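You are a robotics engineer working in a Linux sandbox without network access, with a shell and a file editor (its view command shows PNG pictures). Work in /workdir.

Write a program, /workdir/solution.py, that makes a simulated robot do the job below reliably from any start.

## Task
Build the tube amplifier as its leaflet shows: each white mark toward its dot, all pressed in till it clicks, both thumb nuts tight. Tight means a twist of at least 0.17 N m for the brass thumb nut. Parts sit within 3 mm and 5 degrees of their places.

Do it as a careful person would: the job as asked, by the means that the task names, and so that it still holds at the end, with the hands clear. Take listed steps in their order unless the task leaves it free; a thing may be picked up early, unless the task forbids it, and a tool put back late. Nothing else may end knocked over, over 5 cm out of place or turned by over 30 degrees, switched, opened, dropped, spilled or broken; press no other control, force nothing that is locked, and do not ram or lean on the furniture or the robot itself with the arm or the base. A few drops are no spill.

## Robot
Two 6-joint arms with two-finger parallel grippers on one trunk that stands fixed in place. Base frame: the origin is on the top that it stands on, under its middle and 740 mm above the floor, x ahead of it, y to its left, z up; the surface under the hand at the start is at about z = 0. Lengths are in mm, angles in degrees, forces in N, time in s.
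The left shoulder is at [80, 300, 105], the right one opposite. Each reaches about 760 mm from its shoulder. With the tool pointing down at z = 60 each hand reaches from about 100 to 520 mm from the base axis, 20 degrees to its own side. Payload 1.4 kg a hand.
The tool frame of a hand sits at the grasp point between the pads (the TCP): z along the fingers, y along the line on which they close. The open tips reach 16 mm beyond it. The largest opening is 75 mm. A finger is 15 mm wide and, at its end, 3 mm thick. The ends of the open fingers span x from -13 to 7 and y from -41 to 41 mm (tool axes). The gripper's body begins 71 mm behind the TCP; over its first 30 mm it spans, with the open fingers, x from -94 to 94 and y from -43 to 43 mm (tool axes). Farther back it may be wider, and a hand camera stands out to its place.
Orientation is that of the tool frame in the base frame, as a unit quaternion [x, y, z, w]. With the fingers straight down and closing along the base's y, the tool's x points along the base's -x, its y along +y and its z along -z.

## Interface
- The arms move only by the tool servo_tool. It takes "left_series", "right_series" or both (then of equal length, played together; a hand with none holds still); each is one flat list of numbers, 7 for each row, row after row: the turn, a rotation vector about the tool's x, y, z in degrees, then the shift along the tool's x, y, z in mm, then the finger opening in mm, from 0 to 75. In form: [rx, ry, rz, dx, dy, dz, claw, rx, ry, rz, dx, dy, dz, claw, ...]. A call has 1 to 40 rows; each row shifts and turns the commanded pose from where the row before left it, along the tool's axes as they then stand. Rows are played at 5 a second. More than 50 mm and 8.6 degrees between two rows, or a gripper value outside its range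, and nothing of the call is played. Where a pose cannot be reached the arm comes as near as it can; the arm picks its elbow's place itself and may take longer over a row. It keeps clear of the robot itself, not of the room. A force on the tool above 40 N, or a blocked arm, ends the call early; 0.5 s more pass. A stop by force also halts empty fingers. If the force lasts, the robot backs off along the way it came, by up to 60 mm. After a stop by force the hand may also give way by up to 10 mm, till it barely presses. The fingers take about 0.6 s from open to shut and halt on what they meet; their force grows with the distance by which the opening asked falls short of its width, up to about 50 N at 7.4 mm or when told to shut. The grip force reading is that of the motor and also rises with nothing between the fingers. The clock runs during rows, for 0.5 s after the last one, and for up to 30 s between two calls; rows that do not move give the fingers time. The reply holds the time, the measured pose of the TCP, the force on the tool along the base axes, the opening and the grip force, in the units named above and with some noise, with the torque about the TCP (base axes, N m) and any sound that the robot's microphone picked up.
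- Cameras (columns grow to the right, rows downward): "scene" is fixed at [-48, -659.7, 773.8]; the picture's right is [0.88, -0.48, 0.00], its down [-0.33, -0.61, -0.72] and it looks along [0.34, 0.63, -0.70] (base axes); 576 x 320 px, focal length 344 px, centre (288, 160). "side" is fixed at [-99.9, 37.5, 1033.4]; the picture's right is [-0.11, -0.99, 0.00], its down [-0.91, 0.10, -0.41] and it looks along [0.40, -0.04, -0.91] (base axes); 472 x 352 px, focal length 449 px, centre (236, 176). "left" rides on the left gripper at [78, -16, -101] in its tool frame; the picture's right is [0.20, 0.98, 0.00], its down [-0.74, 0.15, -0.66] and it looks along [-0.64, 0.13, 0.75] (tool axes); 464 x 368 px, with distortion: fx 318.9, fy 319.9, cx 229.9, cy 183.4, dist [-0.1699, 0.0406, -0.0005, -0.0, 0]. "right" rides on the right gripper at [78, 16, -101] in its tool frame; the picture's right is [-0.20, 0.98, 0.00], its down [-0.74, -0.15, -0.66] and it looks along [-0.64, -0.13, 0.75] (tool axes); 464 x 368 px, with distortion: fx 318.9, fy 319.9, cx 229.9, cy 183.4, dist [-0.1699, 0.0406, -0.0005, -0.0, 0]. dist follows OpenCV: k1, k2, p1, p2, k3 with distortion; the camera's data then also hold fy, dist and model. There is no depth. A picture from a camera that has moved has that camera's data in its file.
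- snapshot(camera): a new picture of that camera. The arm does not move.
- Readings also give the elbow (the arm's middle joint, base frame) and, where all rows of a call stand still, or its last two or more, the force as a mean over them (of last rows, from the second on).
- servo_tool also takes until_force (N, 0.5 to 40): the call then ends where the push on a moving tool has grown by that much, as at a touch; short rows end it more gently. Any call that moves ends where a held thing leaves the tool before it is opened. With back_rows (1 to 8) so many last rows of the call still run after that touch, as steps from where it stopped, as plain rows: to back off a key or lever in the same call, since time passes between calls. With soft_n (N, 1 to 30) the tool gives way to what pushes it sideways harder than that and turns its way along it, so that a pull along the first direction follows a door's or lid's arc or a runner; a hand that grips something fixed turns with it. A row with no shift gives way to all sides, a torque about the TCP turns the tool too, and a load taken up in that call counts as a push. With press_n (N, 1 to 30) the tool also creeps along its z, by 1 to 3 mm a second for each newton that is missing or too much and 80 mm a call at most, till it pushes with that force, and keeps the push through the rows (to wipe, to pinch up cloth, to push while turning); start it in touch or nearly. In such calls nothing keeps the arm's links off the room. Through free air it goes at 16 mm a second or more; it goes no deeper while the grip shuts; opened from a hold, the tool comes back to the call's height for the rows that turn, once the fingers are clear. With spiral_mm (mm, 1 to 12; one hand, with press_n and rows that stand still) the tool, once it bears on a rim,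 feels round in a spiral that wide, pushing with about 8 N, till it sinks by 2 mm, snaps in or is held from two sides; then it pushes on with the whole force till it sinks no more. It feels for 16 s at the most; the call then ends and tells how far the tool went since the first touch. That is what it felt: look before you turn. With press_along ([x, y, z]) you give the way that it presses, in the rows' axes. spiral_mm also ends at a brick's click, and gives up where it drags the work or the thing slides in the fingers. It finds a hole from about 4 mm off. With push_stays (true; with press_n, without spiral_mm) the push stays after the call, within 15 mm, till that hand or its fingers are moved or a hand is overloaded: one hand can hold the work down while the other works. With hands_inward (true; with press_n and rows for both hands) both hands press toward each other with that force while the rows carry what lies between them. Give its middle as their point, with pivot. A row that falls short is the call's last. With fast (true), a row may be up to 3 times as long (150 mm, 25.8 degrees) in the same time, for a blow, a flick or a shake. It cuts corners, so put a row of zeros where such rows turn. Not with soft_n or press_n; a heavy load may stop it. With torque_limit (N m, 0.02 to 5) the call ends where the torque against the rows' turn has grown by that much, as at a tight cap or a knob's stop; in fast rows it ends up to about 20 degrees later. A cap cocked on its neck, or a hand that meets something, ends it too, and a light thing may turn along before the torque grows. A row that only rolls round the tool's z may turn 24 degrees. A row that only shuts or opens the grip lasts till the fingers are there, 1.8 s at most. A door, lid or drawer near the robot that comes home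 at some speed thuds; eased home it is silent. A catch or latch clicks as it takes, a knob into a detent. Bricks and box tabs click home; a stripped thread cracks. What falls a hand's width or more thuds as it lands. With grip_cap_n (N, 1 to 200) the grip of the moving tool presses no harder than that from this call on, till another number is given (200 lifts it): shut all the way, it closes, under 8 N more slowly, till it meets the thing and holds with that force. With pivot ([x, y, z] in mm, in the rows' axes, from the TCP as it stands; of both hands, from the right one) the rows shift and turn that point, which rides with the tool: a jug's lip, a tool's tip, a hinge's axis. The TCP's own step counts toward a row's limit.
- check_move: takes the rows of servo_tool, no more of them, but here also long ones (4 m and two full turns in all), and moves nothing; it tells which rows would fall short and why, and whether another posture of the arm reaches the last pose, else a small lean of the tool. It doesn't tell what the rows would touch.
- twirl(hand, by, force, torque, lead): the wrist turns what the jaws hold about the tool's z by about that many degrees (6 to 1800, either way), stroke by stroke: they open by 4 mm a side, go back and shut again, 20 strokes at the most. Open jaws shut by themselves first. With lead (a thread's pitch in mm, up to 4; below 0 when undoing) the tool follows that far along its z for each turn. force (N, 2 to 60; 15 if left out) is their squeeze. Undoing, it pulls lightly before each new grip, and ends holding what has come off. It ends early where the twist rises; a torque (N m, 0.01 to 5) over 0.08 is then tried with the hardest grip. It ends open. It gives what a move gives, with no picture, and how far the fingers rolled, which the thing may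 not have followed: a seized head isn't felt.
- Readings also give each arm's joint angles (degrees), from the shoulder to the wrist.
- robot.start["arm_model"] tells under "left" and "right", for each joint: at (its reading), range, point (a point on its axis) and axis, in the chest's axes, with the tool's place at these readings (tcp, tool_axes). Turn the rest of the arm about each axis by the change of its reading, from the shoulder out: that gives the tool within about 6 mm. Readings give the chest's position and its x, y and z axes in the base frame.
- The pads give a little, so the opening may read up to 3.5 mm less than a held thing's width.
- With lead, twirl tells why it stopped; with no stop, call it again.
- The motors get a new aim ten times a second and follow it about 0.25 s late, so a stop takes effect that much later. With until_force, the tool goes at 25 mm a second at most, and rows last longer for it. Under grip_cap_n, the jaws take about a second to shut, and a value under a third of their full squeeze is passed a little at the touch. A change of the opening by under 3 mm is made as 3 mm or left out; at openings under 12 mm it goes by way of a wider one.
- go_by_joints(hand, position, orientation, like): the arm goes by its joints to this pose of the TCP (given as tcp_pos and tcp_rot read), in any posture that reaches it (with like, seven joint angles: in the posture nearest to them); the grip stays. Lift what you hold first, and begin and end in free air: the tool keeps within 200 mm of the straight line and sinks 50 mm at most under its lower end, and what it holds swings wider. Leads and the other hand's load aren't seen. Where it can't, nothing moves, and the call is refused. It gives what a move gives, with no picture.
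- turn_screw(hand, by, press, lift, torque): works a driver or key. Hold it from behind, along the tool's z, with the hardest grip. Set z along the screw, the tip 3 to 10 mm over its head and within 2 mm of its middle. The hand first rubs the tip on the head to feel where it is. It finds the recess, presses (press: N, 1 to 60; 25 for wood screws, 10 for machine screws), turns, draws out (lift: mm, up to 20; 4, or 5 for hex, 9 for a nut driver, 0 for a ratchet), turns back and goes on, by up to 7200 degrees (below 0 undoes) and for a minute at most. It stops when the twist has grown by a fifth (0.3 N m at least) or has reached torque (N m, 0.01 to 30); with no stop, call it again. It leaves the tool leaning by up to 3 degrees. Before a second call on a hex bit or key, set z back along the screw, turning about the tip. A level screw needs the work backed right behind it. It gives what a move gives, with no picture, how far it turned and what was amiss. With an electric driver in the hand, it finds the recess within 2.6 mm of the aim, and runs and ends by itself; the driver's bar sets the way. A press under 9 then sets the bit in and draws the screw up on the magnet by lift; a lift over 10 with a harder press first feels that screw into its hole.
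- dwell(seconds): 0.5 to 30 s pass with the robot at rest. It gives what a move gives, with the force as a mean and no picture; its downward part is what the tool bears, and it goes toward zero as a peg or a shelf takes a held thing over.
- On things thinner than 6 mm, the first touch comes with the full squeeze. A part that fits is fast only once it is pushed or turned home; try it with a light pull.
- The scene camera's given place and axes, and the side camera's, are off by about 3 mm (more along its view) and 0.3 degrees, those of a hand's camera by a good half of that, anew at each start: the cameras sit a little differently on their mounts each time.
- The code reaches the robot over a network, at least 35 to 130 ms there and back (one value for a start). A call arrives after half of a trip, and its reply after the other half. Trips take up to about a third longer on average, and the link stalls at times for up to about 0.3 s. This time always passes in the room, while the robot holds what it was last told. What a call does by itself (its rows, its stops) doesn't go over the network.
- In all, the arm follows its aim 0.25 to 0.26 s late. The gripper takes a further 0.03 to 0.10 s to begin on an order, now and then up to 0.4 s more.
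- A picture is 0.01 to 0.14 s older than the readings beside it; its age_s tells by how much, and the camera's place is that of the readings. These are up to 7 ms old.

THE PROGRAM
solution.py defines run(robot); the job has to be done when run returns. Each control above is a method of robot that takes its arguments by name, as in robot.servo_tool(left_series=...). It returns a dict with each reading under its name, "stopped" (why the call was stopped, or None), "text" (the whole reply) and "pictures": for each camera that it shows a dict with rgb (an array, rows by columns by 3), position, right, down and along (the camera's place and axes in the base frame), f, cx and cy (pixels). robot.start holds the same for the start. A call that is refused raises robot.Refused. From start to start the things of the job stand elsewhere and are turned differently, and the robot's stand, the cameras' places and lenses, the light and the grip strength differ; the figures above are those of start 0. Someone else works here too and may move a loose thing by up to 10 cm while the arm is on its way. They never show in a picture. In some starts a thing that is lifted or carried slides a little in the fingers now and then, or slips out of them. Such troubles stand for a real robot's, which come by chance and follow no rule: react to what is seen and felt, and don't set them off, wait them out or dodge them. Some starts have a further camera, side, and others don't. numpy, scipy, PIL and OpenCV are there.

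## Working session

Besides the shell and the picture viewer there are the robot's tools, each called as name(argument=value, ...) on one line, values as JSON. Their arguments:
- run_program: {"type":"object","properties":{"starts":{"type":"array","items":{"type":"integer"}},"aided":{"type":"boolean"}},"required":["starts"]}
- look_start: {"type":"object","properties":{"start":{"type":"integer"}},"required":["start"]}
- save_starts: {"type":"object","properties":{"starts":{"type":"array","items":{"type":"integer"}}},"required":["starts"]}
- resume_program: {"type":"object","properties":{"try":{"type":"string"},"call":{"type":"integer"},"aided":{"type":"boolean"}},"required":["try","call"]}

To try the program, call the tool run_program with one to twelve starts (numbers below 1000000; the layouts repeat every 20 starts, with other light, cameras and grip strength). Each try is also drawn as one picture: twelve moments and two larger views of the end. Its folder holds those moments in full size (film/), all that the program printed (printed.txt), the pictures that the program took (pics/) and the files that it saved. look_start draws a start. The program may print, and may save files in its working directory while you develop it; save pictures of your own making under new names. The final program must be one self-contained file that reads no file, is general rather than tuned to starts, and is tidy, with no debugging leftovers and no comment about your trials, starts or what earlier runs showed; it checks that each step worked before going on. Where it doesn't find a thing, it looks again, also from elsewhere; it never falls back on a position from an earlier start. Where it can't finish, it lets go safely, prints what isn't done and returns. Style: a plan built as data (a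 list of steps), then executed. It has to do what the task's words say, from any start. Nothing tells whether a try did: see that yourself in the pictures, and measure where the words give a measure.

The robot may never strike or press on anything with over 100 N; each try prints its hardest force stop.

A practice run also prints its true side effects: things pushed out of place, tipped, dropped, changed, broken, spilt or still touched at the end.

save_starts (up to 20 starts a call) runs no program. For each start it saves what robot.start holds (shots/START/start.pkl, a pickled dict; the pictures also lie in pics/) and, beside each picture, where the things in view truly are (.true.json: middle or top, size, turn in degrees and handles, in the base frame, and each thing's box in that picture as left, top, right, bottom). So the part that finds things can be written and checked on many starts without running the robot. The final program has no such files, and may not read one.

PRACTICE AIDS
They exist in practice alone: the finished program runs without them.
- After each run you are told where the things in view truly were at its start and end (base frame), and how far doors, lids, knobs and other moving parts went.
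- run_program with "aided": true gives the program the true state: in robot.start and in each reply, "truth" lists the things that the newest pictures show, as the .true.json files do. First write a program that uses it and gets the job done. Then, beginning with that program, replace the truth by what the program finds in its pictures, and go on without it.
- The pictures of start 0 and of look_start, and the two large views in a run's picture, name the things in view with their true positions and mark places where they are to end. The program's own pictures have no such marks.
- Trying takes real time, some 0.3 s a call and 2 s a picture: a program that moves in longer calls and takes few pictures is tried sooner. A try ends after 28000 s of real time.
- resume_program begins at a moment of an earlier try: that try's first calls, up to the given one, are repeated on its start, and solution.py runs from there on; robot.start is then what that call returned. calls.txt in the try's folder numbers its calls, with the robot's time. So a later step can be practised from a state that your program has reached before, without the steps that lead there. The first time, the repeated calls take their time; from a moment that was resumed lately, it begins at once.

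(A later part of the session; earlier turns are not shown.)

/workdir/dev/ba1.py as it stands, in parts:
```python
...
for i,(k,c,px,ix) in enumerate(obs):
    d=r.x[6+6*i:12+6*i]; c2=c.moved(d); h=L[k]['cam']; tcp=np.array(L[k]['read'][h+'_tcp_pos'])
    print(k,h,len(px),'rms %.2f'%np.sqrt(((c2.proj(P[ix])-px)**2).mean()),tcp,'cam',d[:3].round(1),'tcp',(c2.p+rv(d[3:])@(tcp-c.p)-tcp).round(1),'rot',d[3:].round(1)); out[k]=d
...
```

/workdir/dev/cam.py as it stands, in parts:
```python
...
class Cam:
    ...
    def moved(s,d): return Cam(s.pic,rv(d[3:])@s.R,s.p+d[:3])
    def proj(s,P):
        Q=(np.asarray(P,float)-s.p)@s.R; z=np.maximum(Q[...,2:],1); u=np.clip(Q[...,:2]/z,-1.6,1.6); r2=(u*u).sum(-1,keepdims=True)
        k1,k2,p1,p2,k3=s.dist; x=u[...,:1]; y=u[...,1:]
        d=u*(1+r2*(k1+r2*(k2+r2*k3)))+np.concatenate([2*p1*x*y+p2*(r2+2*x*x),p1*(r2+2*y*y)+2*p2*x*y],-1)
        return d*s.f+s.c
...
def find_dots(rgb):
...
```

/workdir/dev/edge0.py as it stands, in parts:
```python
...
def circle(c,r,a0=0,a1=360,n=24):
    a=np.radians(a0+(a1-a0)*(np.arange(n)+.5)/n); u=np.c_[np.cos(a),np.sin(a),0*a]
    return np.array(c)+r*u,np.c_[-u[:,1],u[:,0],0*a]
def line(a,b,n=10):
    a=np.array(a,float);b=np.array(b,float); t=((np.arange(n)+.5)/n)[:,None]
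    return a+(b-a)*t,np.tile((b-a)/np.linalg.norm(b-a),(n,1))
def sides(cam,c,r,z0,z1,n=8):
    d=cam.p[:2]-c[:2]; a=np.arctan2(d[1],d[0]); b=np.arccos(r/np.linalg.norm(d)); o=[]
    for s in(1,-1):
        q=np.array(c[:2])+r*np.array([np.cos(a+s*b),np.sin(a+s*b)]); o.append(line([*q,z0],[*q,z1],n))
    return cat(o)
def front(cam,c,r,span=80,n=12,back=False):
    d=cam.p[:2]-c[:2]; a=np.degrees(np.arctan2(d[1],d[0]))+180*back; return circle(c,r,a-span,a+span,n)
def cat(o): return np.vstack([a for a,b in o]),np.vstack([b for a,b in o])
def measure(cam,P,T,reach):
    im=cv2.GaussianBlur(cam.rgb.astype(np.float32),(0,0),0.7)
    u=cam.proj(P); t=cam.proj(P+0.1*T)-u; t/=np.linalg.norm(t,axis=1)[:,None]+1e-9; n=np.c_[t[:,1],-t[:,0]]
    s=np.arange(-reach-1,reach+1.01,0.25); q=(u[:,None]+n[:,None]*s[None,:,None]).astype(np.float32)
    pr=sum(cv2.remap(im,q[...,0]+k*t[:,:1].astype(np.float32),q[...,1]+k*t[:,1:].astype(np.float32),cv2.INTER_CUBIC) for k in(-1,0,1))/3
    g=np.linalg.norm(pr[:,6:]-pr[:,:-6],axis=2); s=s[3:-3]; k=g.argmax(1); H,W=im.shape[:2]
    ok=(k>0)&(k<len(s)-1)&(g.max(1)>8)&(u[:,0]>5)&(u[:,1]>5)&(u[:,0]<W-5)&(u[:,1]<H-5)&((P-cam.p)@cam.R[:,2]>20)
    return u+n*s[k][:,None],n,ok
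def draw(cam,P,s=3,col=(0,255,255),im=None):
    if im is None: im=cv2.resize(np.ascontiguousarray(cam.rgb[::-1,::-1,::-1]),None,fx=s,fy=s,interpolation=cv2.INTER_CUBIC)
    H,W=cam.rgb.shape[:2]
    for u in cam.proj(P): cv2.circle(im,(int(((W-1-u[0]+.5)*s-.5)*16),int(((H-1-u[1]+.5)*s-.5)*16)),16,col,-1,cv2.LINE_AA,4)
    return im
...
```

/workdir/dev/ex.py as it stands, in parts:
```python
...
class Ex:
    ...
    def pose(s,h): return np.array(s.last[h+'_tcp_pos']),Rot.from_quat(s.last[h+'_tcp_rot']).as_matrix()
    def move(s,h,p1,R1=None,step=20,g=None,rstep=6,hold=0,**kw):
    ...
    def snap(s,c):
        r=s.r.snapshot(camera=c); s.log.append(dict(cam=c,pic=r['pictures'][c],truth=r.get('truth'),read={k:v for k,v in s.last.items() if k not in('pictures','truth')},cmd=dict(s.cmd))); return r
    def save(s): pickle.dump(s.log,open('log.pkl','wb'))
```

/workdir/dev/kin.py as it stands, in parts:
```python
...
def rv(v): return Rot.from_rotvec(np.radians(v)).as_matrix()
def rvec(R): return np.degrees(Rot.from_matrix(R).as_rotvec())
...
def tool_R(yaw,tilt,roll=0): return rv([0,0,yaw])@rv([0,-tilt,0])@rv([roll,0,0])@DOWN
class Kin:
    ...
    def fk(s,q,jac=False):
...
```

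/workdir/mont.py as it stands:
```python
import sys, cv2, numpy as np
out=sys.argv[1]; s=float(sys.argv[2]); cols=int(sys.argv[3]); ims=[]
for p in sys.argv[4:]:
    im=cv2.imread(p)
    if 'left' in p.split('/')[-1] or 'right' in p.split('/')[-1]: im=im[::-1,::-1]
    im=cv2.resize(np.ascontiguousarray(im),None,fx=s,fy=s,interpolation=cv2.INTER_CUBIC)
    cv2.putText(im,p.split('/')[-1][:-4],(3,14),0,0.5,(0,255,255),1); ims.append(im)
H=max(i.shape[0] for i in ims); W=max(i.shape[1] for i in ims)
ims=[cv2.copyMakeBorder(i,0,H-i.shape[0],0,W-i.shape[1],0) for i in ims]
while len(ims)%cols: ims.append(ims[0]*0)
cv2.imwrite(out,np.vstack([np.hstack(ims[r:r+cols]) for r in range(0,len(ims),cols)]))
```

View /workdir/v/a.png

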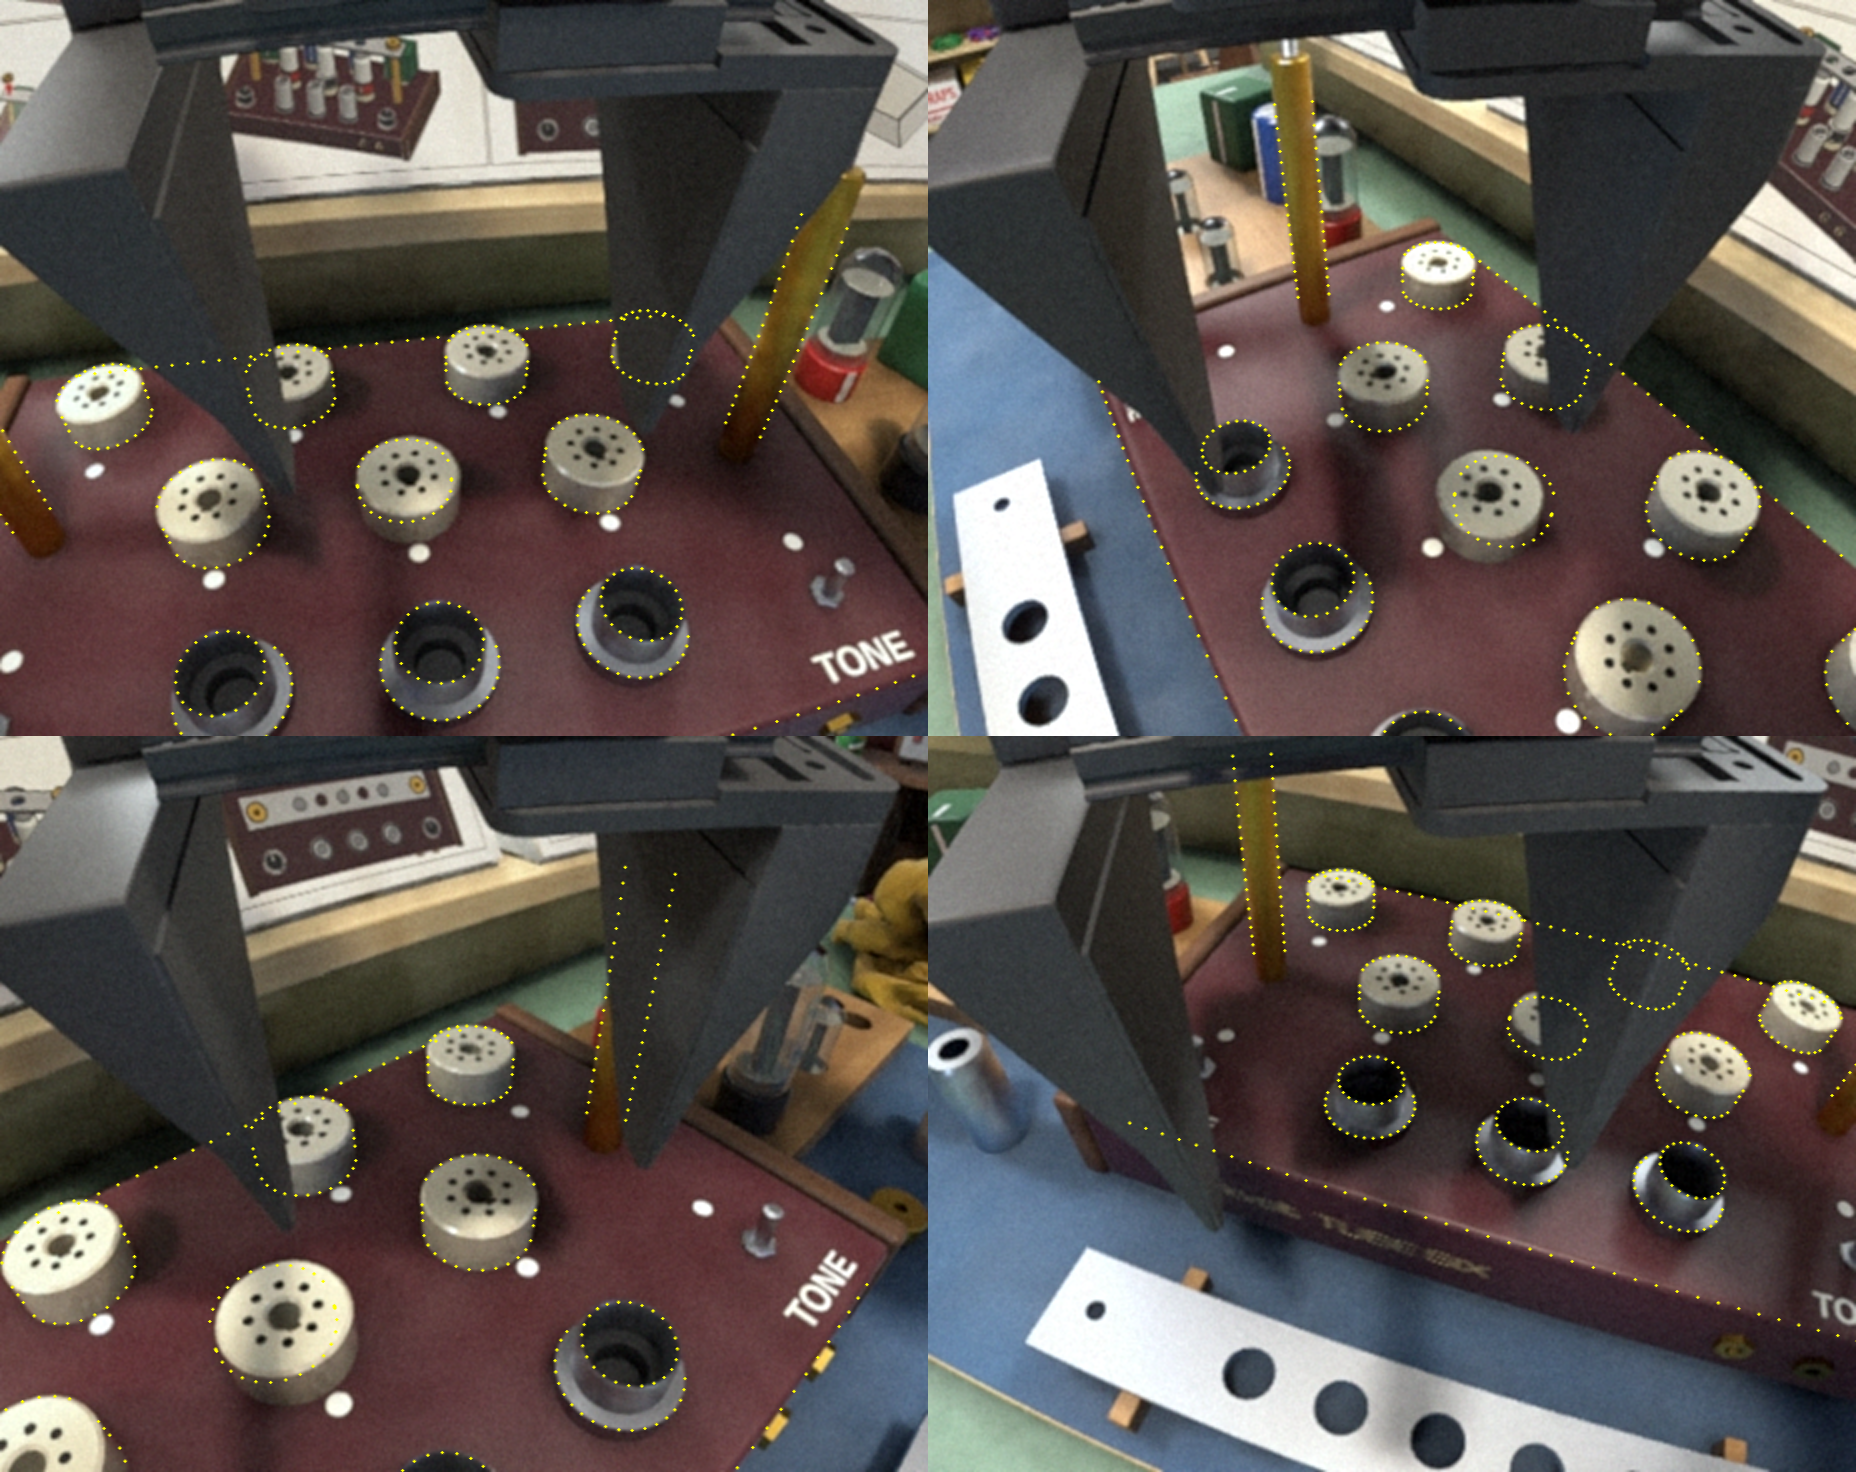

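```bash
cd /workdir
cd dev; cat > ba3.py <<'E'
from edge0 import *
import itertools
D=np.array([(32,115),(39,40),(39,-40),(32,-115),(-21,65),(-21,0),(-21,-65),(-42.5,125),(-42.5,-125)],float); D3=np.c_[D,np.zeros(9)]
S=[(60,115),(60,40),(60,-40),(60,-115),(0,65),(0,0),(0,-65)]
def chassis(c):
    o=[]
    for s in S: o+=[front(c,np.r_[s,14.6],16.75,back=True),sides(c,np.array(s),16.75,2,12,2),front(c,np.r_[s,0],16.75,span=70)]
    for y in(56,0,-56): o+=[front(c,np.r_[-61.3,y,6.6],16.05,span=100,n=14)]
    for y in(125,-125): o+=[sides(c,np.array([0,y]),6.8,10,100,10)]
    return cat(o)
def track(c,reaches=(8,5,3,2,1.5)):
    px=find_dots(c.rgb)[:,:2]
    for re in reaches:
        P,T=chassis(c); u,n,ok=measure(c,P,T,re); d=np.linalg.norm(c.proj(D3)[:,None]-px[None],axis=2) if len(px) else np.full((9,1),99); dk=d.min(1)<re*1.5; dp=px[d.argmin(1)[dk]] if len(px) else np.zeros((0,2))
        def res(x):
            m=c.moved(x); return np.r_[((m.proj(P)-u)*n).sum(1)[ok],(m.proj(D3[dk])-dp).ravel()*3,x*.01]
        r=least_squares(res,np.zeros(6),loss='cauchy',f_scale=re/5); c=c.moved(r.x)
    return c,ok.sum(),dk.sum(),np.median(abs(r.fun)),np.sqrt(np.diag(np.linalg.inv(r.jac.T@r.jac)))*.4
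d0=pickle.load(open('../shots/0/start.pkl','rb')); K={h:Kin(d0['arm_model'][h],np.array(d0['chest position'])) for h in('left','right')}
def predict(l,x,C):
    h=l['cam']; q=np.array(l['read'][h+'_joint angles'])[[0,1,3,4,5,6]]; k=K[h]; p0,R0,J=k.fk(q,True); c=Cam(l['pic'])
    dq=x[:6].copy(); dq[1:4]+=x[12:15]*(-J[2,1:4]*180/np.pi-[350,200,0])/300
    p1,R1=k.fk(q+dq); E=R1@R0.T
    return Cam(l['pic'],E@c.R@rv(x[9:12]),p1+E@(c.p+R0@x[6:9]-p0)-C)
SIG=np.r_[[1.5]*6,[1.5]*3,[.2]*3,[1,1,1]]
if __name__=='__main__':
    L=pickle.load(open('../runs/004_start8/log.pkl','rb')); B=pickle.load(open('ba1.pkl','rb'))
    cams={k:Cam(L[k]['pic']).moved(B[k]+[-355,30,-55,0,0,0]) for k in (3,4,5,6,7,8,12,14,15,31,32,33,37)}
    def calib(cams):
        def res(x):
            o=[x[:15]/SIG,x[15:30]/SIG,(x[30:]-[357,-30,58])/[1,.1,5]]
            for k,c in cams.items():
                m=predict(L[k],x[:15] if L[k]['cam']=='left' else x[15:30],x[30:]); o+=[(c.p-m.p)/.5,rvec(c.R@m.R.T)/.15]
            return np.concatenate(o)
        return least_squares(res,np.r_[np.zeros(30),357,-30,58]).x
    x=calib(cams); X=lambda k:x[:15] if L[k]['cam']=='left' else x[15:30]
    cams={}
    for k in list(range(2,17))+[31,32,33,34,35,36,37,40,41,42]:
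        c,ne,nd,e,sd=track(predict(L[k],X(k),x[30:]))
        if e<.4 and nd>=2: cams[k]=c
    x=calib(cams); print(x[:15],x[15:30],x[30:],sep='\n')
    for k,c in cams.items():
        m=predict(L[k],X(k),x[30:]); print(k,L[k]['cam'],L[k]['read'][L[k]['cam']+'_joint angles'],c.p-m.p,rvec(c.R@m.R.T))
    pickle.dump((x,{k:(c.R,c.p) for k,c in cams.items()}),open('ba3.pkl','wb'))
E
python3 ba3.py
```

```text
[ 1.54 -0.46 -0.14  0.39  1.55 -1.22  0.17  0.8   0.89 -0.2   0.3   0.25  0.28  0.25  1.18]
[ 0.28  0.78  0.39  1.43  2.13 -0.   -1.56  0.66 -3.44  0.09 -0.02 -0.04 -0.13 -1.05  1.12]
[350.99 -30.05  61.61]
2 right [43.7, 7.5, 0.0, 80.7, 84.9, 94.1, 33.3] [ 0.23 -1.65 -0.31] [ 0.14  0.02 -0.07]
3 right [49.2, 17.9, 0.0, 72.6, 84.2, 95.6, 49.0] [ 0.54 -0.85  0.2 ] [-0.05  0.09 -0.1 ]
4 right [45.7, 22.2, 0.0, 71.2, 79.9, 96.6, 45.2] [-0.43  0.27  0.44] [-0.04  0.16  0.14]
5 right [46.2, 27.8, 0.0, 63.1, 83.8, 91.4, 11.5] [ 0.87 -1.    0.44] [-0.05 -0.05 -0.13]
6 right [47.9, 23.2, 0.0, 70.2, 77.9, 86.5, -21.6] [ 1.1  -0.94  0.02] [-0.02  0.15 -0.03]
7 right [38.8, 24.2, 0.0, 72.7, 78.6, 92.8, 38.3] [-1.08  1.37  0.57] [-0.04 -0.06  0.09]
8 right [39.5, 20.3, 0.0, 78.7, 77.8, 99.3, 69.2] [ 0.38  0.5  -0.23] [-0.01  0.02 -0.14]
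9 right [37.8, 23.7, 0.0, 71.3, 73.2, 99.3, 36.8] [-0.77  1.15  0.14] [-0.    0.03  0.13]
10 right [36.6, 26.1, 0.0, 65.9, 71.8, 101.5, 35.0] [-0.33  1.61  0.18] [0.15 0.18 0.23]
11 right [35.2, 29.7, 0.0, 60.2, 74.7, 91.6, 5.3] [-0.32  1.59  0.42] [0.04 0.11 0.17]
12 right [42.8, 20.0, 0.0, 70.1, 78.8, 100.0, 41.9] [ 0.39 -0.14 -0.36] [-0.    0.08 -0.04]
13 right [48.8, 19.8, 0.0, 75.7, 84.5, 90.1, 48.7] [0.97 0.14 0.  ] [-0.3  -0.1  -0.24]
14 right [58.9, 26.1, 0.0, 68.8, 84.9, 90.0, 29.4] [ 1.78 -1.25  0.7 ] [-0.1 -0.1 -0.1]
15 right [45.9, 5.2, 0.0, 95.7, 79.6, 90.1, 45.5] [-0.19 -0.4  -0.71] [-0.08 -0.13  0.12]
16 right [32.0, -1.2, 0.0, 104.6, 77.1, 90.2, 31.9] [-0.31  1.05 -1.39] [ 0.11 -0.3   0.08]
31 left [53.2, 36.0, 0.0, 50.3, 84.2, 87.2, -16.1] [ 0.35 -1.14 -1.85] [ 0.14 -0.34  0.11]
32 left [45.1, 35.3, 0.0, 56.9, 84.6, 93.3, 44.6] [-0.26  0.3  -0.16] [-0.16  0.07 -0.2 ]
33 left [45.7, 31.0, 0.0, 63.4, 83.2, 99.1, 75.5] [ 0.86  1.01 -0.64] [-0.02 -0.08  0.17]
34 left [44.2, 35.1, 0.0, 53.9, 80.0, 100.4, 43.4] [-0.63  0.37  0.44] [ 0.03  0.   -0.04]
35 left [42.7, 38.1, 0.0, 46.9, 80.1, 103.0, 41.3] [-1.09  0.79  0.39] [-0.01 -0.2  -0.17]
36 left [41.5, 43.0, 0.0, 38.3, 83.8, 93.3, 11.4] [-0.28  0.    0.4 ] [ 0.18 -0.18 -0.07]
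37 left [48.9, 32.3, 0.0, 51.9, 85.9, 100.9, 47.7] [ 0.46 -0.22  0.13] [ 0.09 -0.    0.09]
40 left [52.9, 15.1, 0.0, 84.1, 81.4, 90.2, 52.8] [ 0.94 -1.23 -0.45] [ 0.09 -0.01  0.28]
41 left [41.9, 6.9, 0.0, 96.5, 77.2, 90.3, 41.9] [-1.4  -0.11  1.71] [-0.06  0.17 -0.13]
42 left [46.3, 11.6, 0.0, 98.1, 75.2, 88.9, 16.4] [-0.29  0.08 -0.16] [-0.2   0.12  0.12]
```

```bash
cd /workdir/dev; cat > ba4.py <<'E'
from ba3 import *
L=pickle.load(open('../runs/004_start8/log.pkl','rb')); x,_=pickle.load(open('ba3.pkl','rb'))
X=lambda k:x[:15] if L[k]['cam']=='left' else x[15:30]
def box(c,p,yaw,w,z0,z1):
    R=rv([0,0,yaw]); K=[R@[a*w,b*w,0]+[*p,0] for a,b in[(1,1),(-1,1),(-1,-1),(1,-1)]]
    return cat([line(K[i]+[0,0,z],K[i-1]+[0,0,z],6) for i in range(4) for z in(z0,z1)])
def cyl(c,p,r,z0,z1): return cat([circle([*p,z1],r),sides(c,np.array(p),r,z0,z1),front(c,np.r_[p,z0],r)])
def parts(c,h):
    if h=='right': return cat([box(c,(420,-333),22,23,25,83),cyl(c,(420,-408),17.5,25,87),cyl(c,(420,-258),16.5,25,45),cyl(c,(345,-258),16.5,25,45),cyl(c,(345,-333),10.5,25,65),cyl(c,(265,-333),14,9,62),cyl(c,(265,-408),14,9,31),cyl(c,(265,-258),12,9,19),cyl(c,(205,-258),12,9,19),circle([345,-408,25],11)])
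    return cat([box(c,(420,348),17,23,25,83),cyl(c,(420,273),17.5,25,87),cyl(c,(420,198),16.5,25,45),cyl(c,(345,198),10.5,25,65),cyl(c,(345,273),10.5,25,65),cyl(c,(265,273),14,9,62),cyl(c,(265,198),14,9,62),cyl(c,(265,348),14,9,31),circle([345,348,25],11)])
if __name__=='__main__':
    ims=[]
    for k in (18,20,23,44,46,48):
        c=predict(L[k],X(k),x[30:]-[357,-30,61]); ims.append(draw(c,parts(c,L[k]['cam'])[0],1.45))
    cv2.imwrite('../v/a.png',np.vstack([np.hstack(ims[:3]),np.hstack(ims[3:])]))
E
python3 ba4.py
```

```text
(no output)
```

View /workdir/v/a.png

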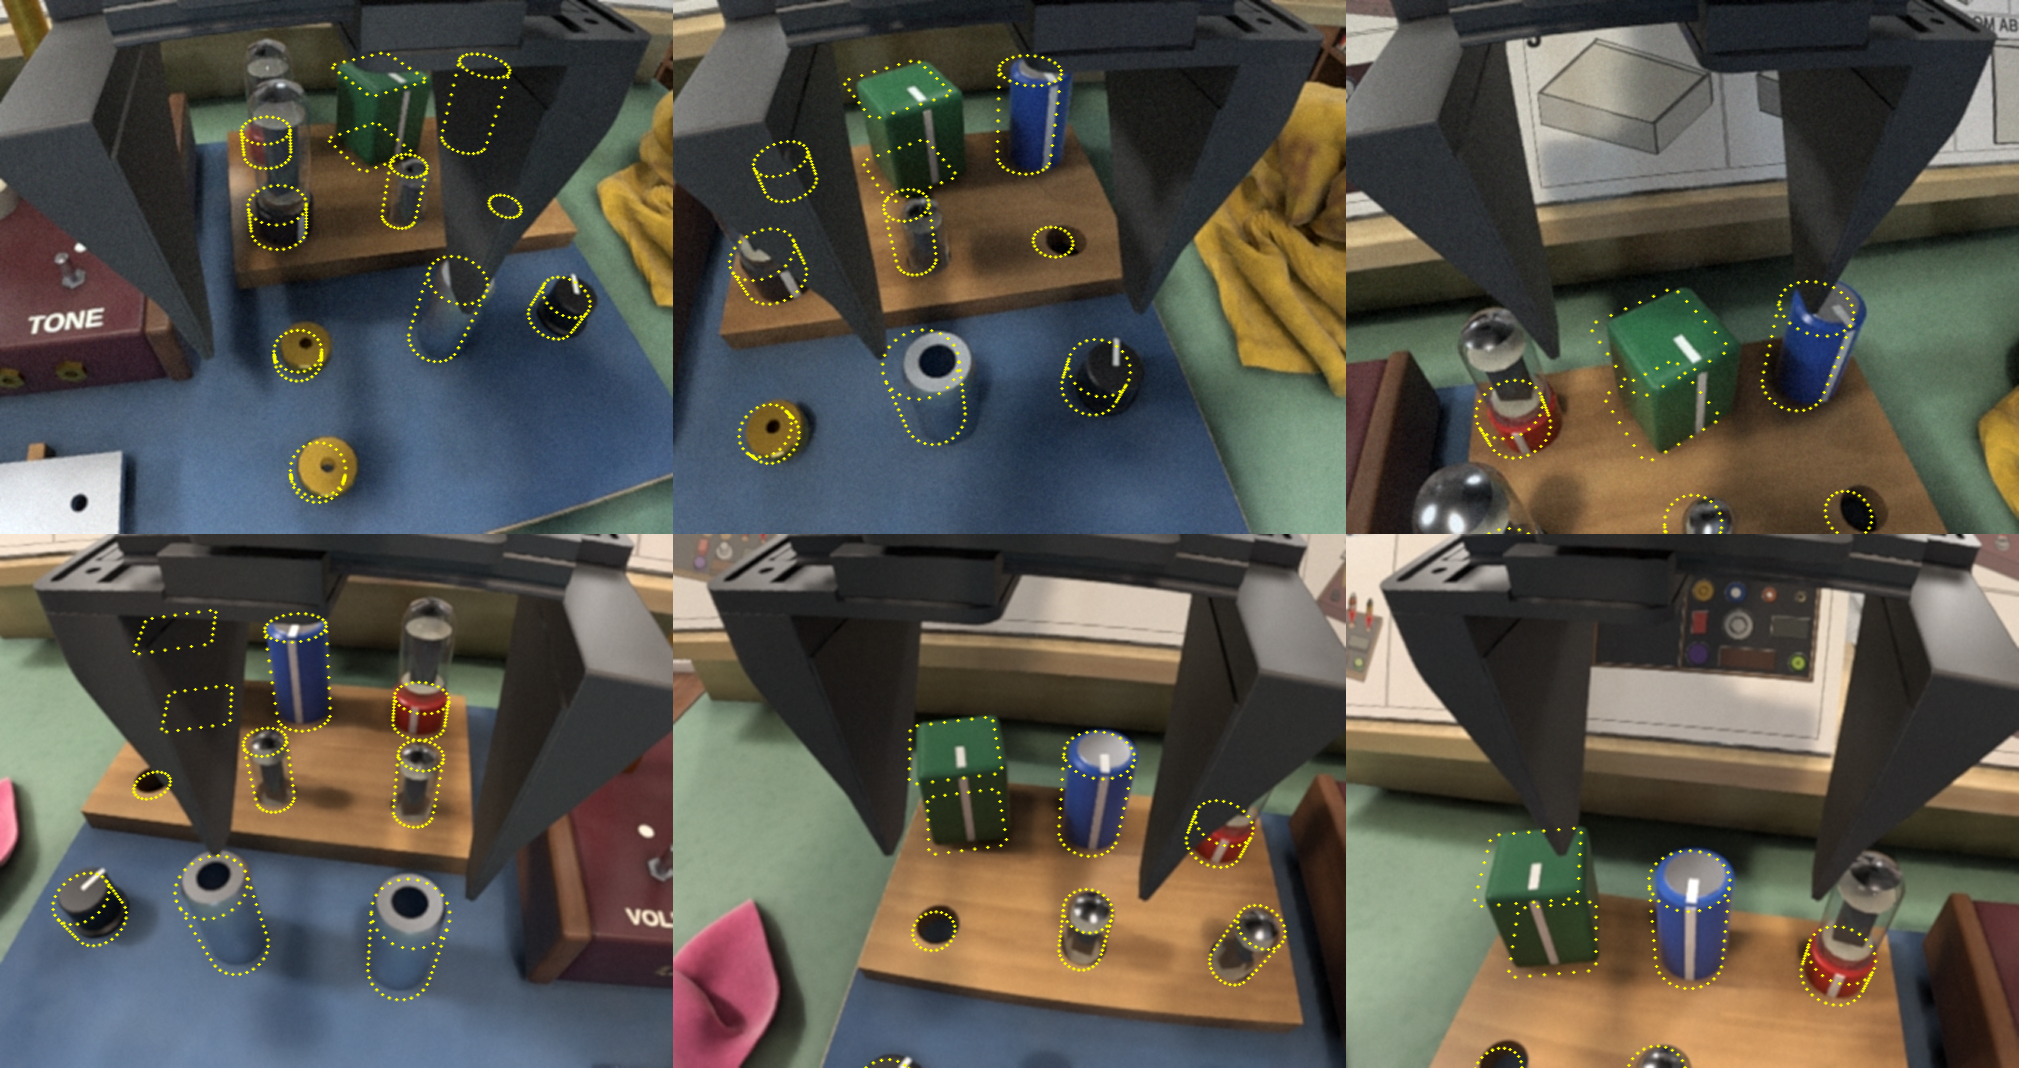

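```bash
cd /workdir/dev; cat > ba5.py <<'E'
from ba4 import *
from scipy.sparse import lil_matrix
names='zr wT zT rC zC rB zB rS zS rH rK zK rKs zKs rN zN rNh rR rG rs'.split()
p0=np.array([26,22,82.5,17,86,16.5,46,12.5,62,6.5,11,30.5,14,12,12,17,2.7,10.3,15.5,10.2])
def boxs(c,p,yaw,w,z0,z1):
    R=rv([0,0,yaw]); o=[]
    for i in range(4):
        n=R@rv([0,0,90*i])@[1,0,0]; t=np.cross([0,0,1],n); m=np.r_[p,0]+n*w
        if (c.p-m)@n>0: o.append(line(m-t*w*.8+[0,0,z0],m+t*w*.8+[0,0,z0],6))
        else: o.append(line(m-t*w*.8+[0,0,z1],m+t*w*.8+[0,0,z1],6))
    return cat(o)
def model(c,h,v,c0):
    g=dict(zip(names,v)); zr=g['zr']; o=[]; A=np.array
    T,C,B,S,K,N,Rh,s={'right':([(420,-333,22)],[(420,-408)],[(420,-258),(345,-258)],[(265,-333)],[(265,-408)],[(265,-258),(205,-258)],[(345,-408)],[(345,-333)]),'left':([(420,348,17)],[(420,273)],[(420,198)],[(265,273),(265,198)],[(265,348)],[],[(345,348)],[(345,198),(345,273)])}[h]
    for t in T: o.append(boxs(c0,t[:2],t[2],g['wT'],zr,g['zT']))
    for p in C: o+=[sides(c,A(p),g['rC'],30,80),front(c,np.r_[p,zr],g['rC']),front(c,np.r_[p,g['zC']],g['rC'],back=True)]
    for p in B: o+=[sides(c,A(p),g['rB'],28,44,4),front(c,np.r_[p,zr],g['rB']),front(c,np.r_[p,g['zB']],g['rB']),sides(c,A(p),g['rG'],52,88,6)]
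    for p in S: o+=[circle([*p,g['zS']],g['rS']),circle([*p,g['zS']],g['rH'],n=12)]
    for p in K: o+=[front(c,np.r_[p,g['zK']],g['rK'],back=True),front(c,np.r_[p,g['zKs']],g['rKs'],span=100)]
    for p in N: o+=[circle([*p,g['zN']],g['rN']),circle([*p,g['zN']],g['rNh'],n=8)]
    for p in Rh: o+=[circle([*p,zr],g['rR'])]
    for p in s: o+=[sides(c,A(p),g['rs'],30,55,6)]
    return cat(o)
ks=[17,18,19,20,21,22,23,24,43,44,45,46,47,48,49]; c0=[predict(L[k],X(k),x[30:]-[357,-30,61]).moved(np.array([1,3.5*(L[k]['cam']=='right'),0,0,0,0])) for k in ks]; H=[L[k]['cam'] for k in ks]
v=p0.copy(); D=np.zeros((len(ks),6))
for it,re in enumerate((9,7,5,4,3,2,2,1.5)):
    M=[measure(c.moved(d),*model(c.moved(d),h,v,c),re) for c,d,h in zip(c0,D,H)]
    def one(i,d,v):
        c=c0[i].moved(d); u,n,ok=M[i]; return np.r_[((c.proj(model(c,H[i],v,c0[i])[0])-u)*n).sum(1)[ok],d*[.1,.1,.2,1,1,.5]]
    for i in range(len(ks)): D[i]=least_squares(one if 0 else (lambda d:one(i,d,v)),D[i],loss='cauchy',f_scale=re/5,max_nfev=15).x
    if it>1: v=least_squares(lambda v:np.concatenate([one(i,D[i],v) for i in range(len(ks))]+[(v-p0)*.2]),v,loss='cauchy',f_scale=re/5,max_nfev=6).x
print(dict(zip(names,v.round(1).tolist())))
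for k,d in zip(ks,D): print(k,L[k]['read'][L[k]['cam']+'_tcp_pos'],d)
ims=[]
for k in (18,20,23,44,46,48):
    i=ks.index(k); c=c0[i].moved(D[i]); ims.append(draw(c,model(c,H[i],v,c)[0],1.45))
cv2.imwrite('../v/a.png',np.vstack([np.hstack(ims[:3]),np.hstack(ims[3:])]))
E
time python3 ba5.py
```

```text
{'zr': 25.5, 'wT': 21.8, 'zT': 82.2, 'rC': 17.0, 'zC': 85.9, 'rB': 16.3, 'zB': 45.2, 'rS': 12.1, 'zS': 62.2, 'rH': 6.6, 'rK': 13.0, 'zK': 30.3, 'rKs': 14.9, 'zKs': 9.8, 'rN': 12.3, 'zN': 22.9, 'rNh': 3.1, 'rR': 11.0, 'rG': 14.9, 'rs': 10.4}
17 [230.9, -159.9, 100.9] [-0.5  -3.49 -2.05  0.43 -0.26 -0.37]
18 [222.7, -258.3, 120.8] [-1.54 -0.5  -3.35  0.25 -0.38  0.12]
19 [257.2, -278.2, 109.4] [-1.17  0.5  -2.92  0.15 -0.24  0.13]
20 [258.6, -358.9, 110.0] [-0.65  2.17 -3.52  0.12 -0.52  0.2 ]
21 [320.4, -360.4, 139.4] [-1.45  0.62 -2.87  0.42 -0.67 -0.06]
22 [330.5, -279.2, 159.3] [-0.67 -0.65 -1.24  0.37  0.2  -0.01]
23 [378.8, -330.3, 151.9] [-1.05  1.27 -2.04  0.43  0.03  0.23]
24 [282.0, -295.3, 209.6] [-2.28  0.09 -3.79  0.34 -0.26 -0.02]
43 [222.0, 198.3, 119.7] [-4.15 -1.08 -0.36 -0.04 -0.03 -0.1 ]
44 [256.9, 220.5, 109.2] [-5.22  0.16  0.15 -0.25 -0.   -0.02]
45 [259.0, 300.3, 108.1] [-6.06  1.07  0.66 -0.44 -0.02 -0.01]
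46 [319.8, 300.5, 139.6] [-2.18  4.12  1.35 -0.73  0.57  0.04]
47 [329.8, 219.1, 160.3] [-3.75  2.97  0.65 -0.5   0.18  0.04]
48 [376.9, 269.6, 150.6] [-4.35  2.14  1.33 -0.26  0.26  0.03]
49 [280.3, 235.7, 208.6] [-4.15  0.87  0.58 -0.41 -0.1   0.08]
real	0m16.793s
user	0m19.893s
sys	0m0.180s
```

```bash
cd /workdir
cat > solution.py <<'E'
import sys
sys.path.insert(0,'/workdir/dev')
from ex import *
def run(robot):
    e=Ex(robot)
    for h,s in(('left',1),('right',-1)):
        e.move(h,[370,s*296,170],tool_R(0,10)); e.move(h,[280,s*296,210],tool_R(0,12))
    e.move('left',[330,250,260],tool_R(0,30)); e.move('left',[400,250,240],tool_R(0,45),hold=1)
    for g in(75,44,33,21,0):
        e.move('left',[400,250,240],g=g,hold=4); e.snap('left')
    e.move('left',[300,250,240],tool_R(0,20),g=75)
    e.move('right',[330,-250,260],tool_R(0,30)); e.move('right',[400,-250,240],tool_R(0,45),hold=1)
    for g in(75,44,33,21,0):
        e.move('right',[400,-250,240],g=g,hold=4); e.snap('right')
    e.move('right',[250,-250,240],tool_R(0,20),g=75)
    e.move('left',[200,130,170],tool_R(0,0))
    e.move('right',[200,-200,210],tool_R(70,40)); e.move('right',[190,-40,200],tool_R(90,50),hold=1); e.snap('right'); e.snap('left')
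    e.move('left',[200,130,170],tool_R(-90,0),hold=1); e.snap('right')
    e.move('left',[200,130,170],g=33,hold=4); e.snap('right')
    e.move('left',[200,130,170],tool_R(-135,0),hold=1); e.snap('right')
    e.move('left',[200,130,170],tool_R(-45,0),hold=1,g=75); e.snap('right')
    e.move('left',[200,130,170],tool_R(0,0),hold=1,g=33); e.snap('right')
    e.move('left',[200,250,170],tool_R(0,0),hold=1,g=33)
    e.move('right',[330,-60,230],tool_R(20,25))
    e.p('fine')
    T=np.array([400,-70,150.]); R=tool_R(0,22); c=T.copy()
    e.move('right',c,R,hold=1)
    for d in ([0,0,0],[2,0,0],[0,2,0],[-3,-1,0],[0,0,-10]):
        T+=d; e.p('target',T)
        for i in range(4):
            c+=T-e.pose('right')[0]; e.move('right',c,R,hold=1); e.p('   left',(e.pose('right')[0]-T).round(1))
    e.p('ramp')
    for ax in range(3):
        for sg in(1,-1):
            o=[]
            for i in range(8):
                c[ax]+=sg; e.move('right',c,R); o.append((e.pose('right')[0]-T).round(1).tolist())
            e.p('RAMP',ax,sg,o)
    e.save()
E
```

```text
(no output)
```

run_program(starts=[8], aided=true)

```text
start 8: the program ran to its end; ended at 118 s after 115 calls; force stops 0; side effects: none; picture: runs/005_start8/film.png
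truly, at the start (base frame, mm): amplifier chassis middle [355.0, -30.0, 97.0], turned -90.0 degrees; guard bar middle [203.0, -30.0, 24.0], turned -90.0 degrees; output transformer middle [420.0, 348.0, 47.0], turned -73.0 degrees; can capacitor middle [420.0, 273.0, 49.0], turned -87.0 degrees; red-based power tube middle [420.0, 198.0, 58.0], turned -101.0 degrees; control knob middle [265.0, 348.0, 20.0], turned -115.0 degrees; output transformer middle [420.0, -333.0, 47.0], turned -68.0 degrees; can capacitor middle [420.0, -408.0, 49.0], turned -82.0 degrees; red-based power tube middle [420.0, -258.0, 58.0], turned -96.0 degrees; control knob middle [265.0, -408.0, 20.0], turned -110.0 degrees; black-based rectifier tube middle [345.0, -258.0, 64.0], turned -63.0 degrees; small tube middle [345.0, 198.0, 37.0], turned -77.0 degrees; tube shield middle [265.0, 273.0, 36.0], turned -91.0 degrees; small tube middle [345.0, 273.0, 37.0], turned -105.0 degrees; tube shield middle [265.0, -333.0, 36.0], turned -119.0 degrees; small tube middle [345.0, -333.0, 37.0], turned -72.0 degrees
truly, at the end (base frame, mm): amplifier chassis middle [355.0, -30.0, 97.0], turned -90.0 degrees; guard bar middle [203.0, -30.0, 24.0], turned -90.0 degrees; output transformer middle [420.0, 348.0, 47.0], turned -73.0 degrees; can capacitor middle [420.0, 273.0, 49.0], turned -87.0 degrees; red-based power tube middle [420.0, 198.0, 58.0], turned -101.0 degrees; control knob middle [265.0, 348.0, 20.0], turned -115.0 degrees; output transformer middle [420.0, -333.0, 47.0], turned -68.0 degrees; can capacitor middle [420.0, -408.0, 49.0], turned -82.0 degrees; red-based power tube middle [420.0, -258.0, 58.0], turned -96.0 degrees; control knob middle [265.0, -408.0, 20.0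], turned -110.0 degrees; black-based rectifier tube middle [345.0, -258.0, 64.0], turned -63.0 degrees; small tube middle [345.0, 198.0, 37.0], turned -77.0 degrees; tube shield middle [265.0, 273.0, 36.0], turned -91.0 degrees; small tube middle [345.0, 273.0, 37.0], turned -105.0 degrees; tube shield middle [265.0, -333.0, 36.0], turned -119.0 degrees; small tube middle [345.0, -333.0, 37.0], turned -72.0 degrees
```

```bash
cd /workdir; R=runs/005_start8; grep -E "UNREA|target|  left|RAMP" $R/out.txt | tr '\n' ' ' | sed 's/target/\ntarget/g; s/RAMP/\nRAMP/g'; grep right $R/out.txt | sed -n 5,9p | cut -c50-; python3 mont.py v/a.png 1.05 4 $(ls $R/pics/*_right.png | tail -n +2) $(ls $R/pics/*_left.png | tail -n 1)
```

```text
UNREACHABLE left [200. 250. 170.] -0.23756632844389003 
target [400. -70. 150.]    left [0.8 0.8 0.7]    left [0.9 1.  0.9]    left [-0.9 -0.2 -3.6]    left [0.7 0.2 1. ] 
target [402. -70. 150.]    left [-0.6 -0.6  0.7]    left [-0.5 -0.6  0.7]    left [ 0.3 -0.2  0. ]    left [0.1 0.2 0. ] 
target [402. -68. 150.]    left [-0.2 -0.8 -0.4]    left [ 0.9  0.  -0.7]    left [ 1.   0.  -0.9]    left [ 0.7  0.2 -0.8] 
target [399. -69. 150.]    left [ 0.6  0.7 -0.9]    left [ 0.1  0.3 -1. ]    left [-0.3 -0.2  1.1]    left [-0.4 -0.3  0.4] 
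target [399. -69. 140.]    left [-0.4 -0.6  1.3]    left [-0.6  0.   0.1]    left [-0.5 -0.1  0. ]    left [-0.3 -0.5  0. ] 
RAMP 0 1 [[-0.2, -0.5, 0.0], [0.9, -0.4, 1.0], [2.8, 0.7, 1.8], [3.2, 0.2, 1.9], [3.3, 0.8, 1.5], [5.0, 1.3, 1.1], [6.3, 1.5, 1.8], [7.1, 1.3, 1.6]] 
RAMP 0 -1 [[6.6, 2.2, 2.2], [6.9, 1.8, 1.8], [6.8, 1.9, 1.9], [5.7, 1.7, 0.7], [4.3, 1.1, -1.7], [2.8, 0.6, -1.7], [1.3, 0.4, -1.9], [0.3, 0.3, -2.4]] 
RAMP 1 1 [[-0.4, 1.1, -2.6], [-0.8, 2.4, -2.6], [-0.2, 3.2, -1.1], [1.0, 4.9, 1.4], [0.8, 5.7, 0.9], [0.8, 7.0, 1.3], [0.1, 8.1, 1.5], [1.1, 8.8, 1.1]] 
RAMP 1 -1 [[1.2, 8.7, 1.3], [1.3, 7.1, 0.5], [0.9, 7.9, 0.5], [1.0, 7.5, 0.3], [0.5, 6.0, -1.0], [0.5, 5.6, -1.2], [-0.7, 4.2, -1.3], [-0.2, 2.5, -2.1]] 
RAMP 2 1 [[-0.3, 2.5, -2.2], [-0.3, 2.5, -2.1], [0.3, 2.8, 0.6], [0.2, 3.8, 3.4], [0.2, 2.8, 3.3], [0.6, 1.8, 4.1], [0.2, 2.7, 5.2], [0.9, 1.9, 6.5]] 
RAMP 2 -1 [[0.8, 2.1, 7.1], [0.9, 2.1, 7.0], [0.9, 2.0, 5.6], [0.5, 2.0, 3.7], [0.7, 2.1, 3.6], [0.4, 1.9, 1.9], [0.2, 1.5, -0.5], [0.1, 2.1, -1.8]] 4] [0.2 0.5 0.1] F [2.2, -0.2, 1.4] 75.0 0.0 None {}
3] [0.2 0.3 0.1] F [1.2, 0.2, 1.1] 43.9 0.1 None {}
4] [0.2 0.3 0.1] F [1.6, 0.5, 1.7] 32.9 0.1 None {}
2] [0.2 0.2 0.2] F [0.9, 0.6, 1.0] 20.9 0.2 None {}
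5] [0.2 0.3 0.2] F [-0.7, 0.1, -1.0] 0.0 40.1 None {}
```

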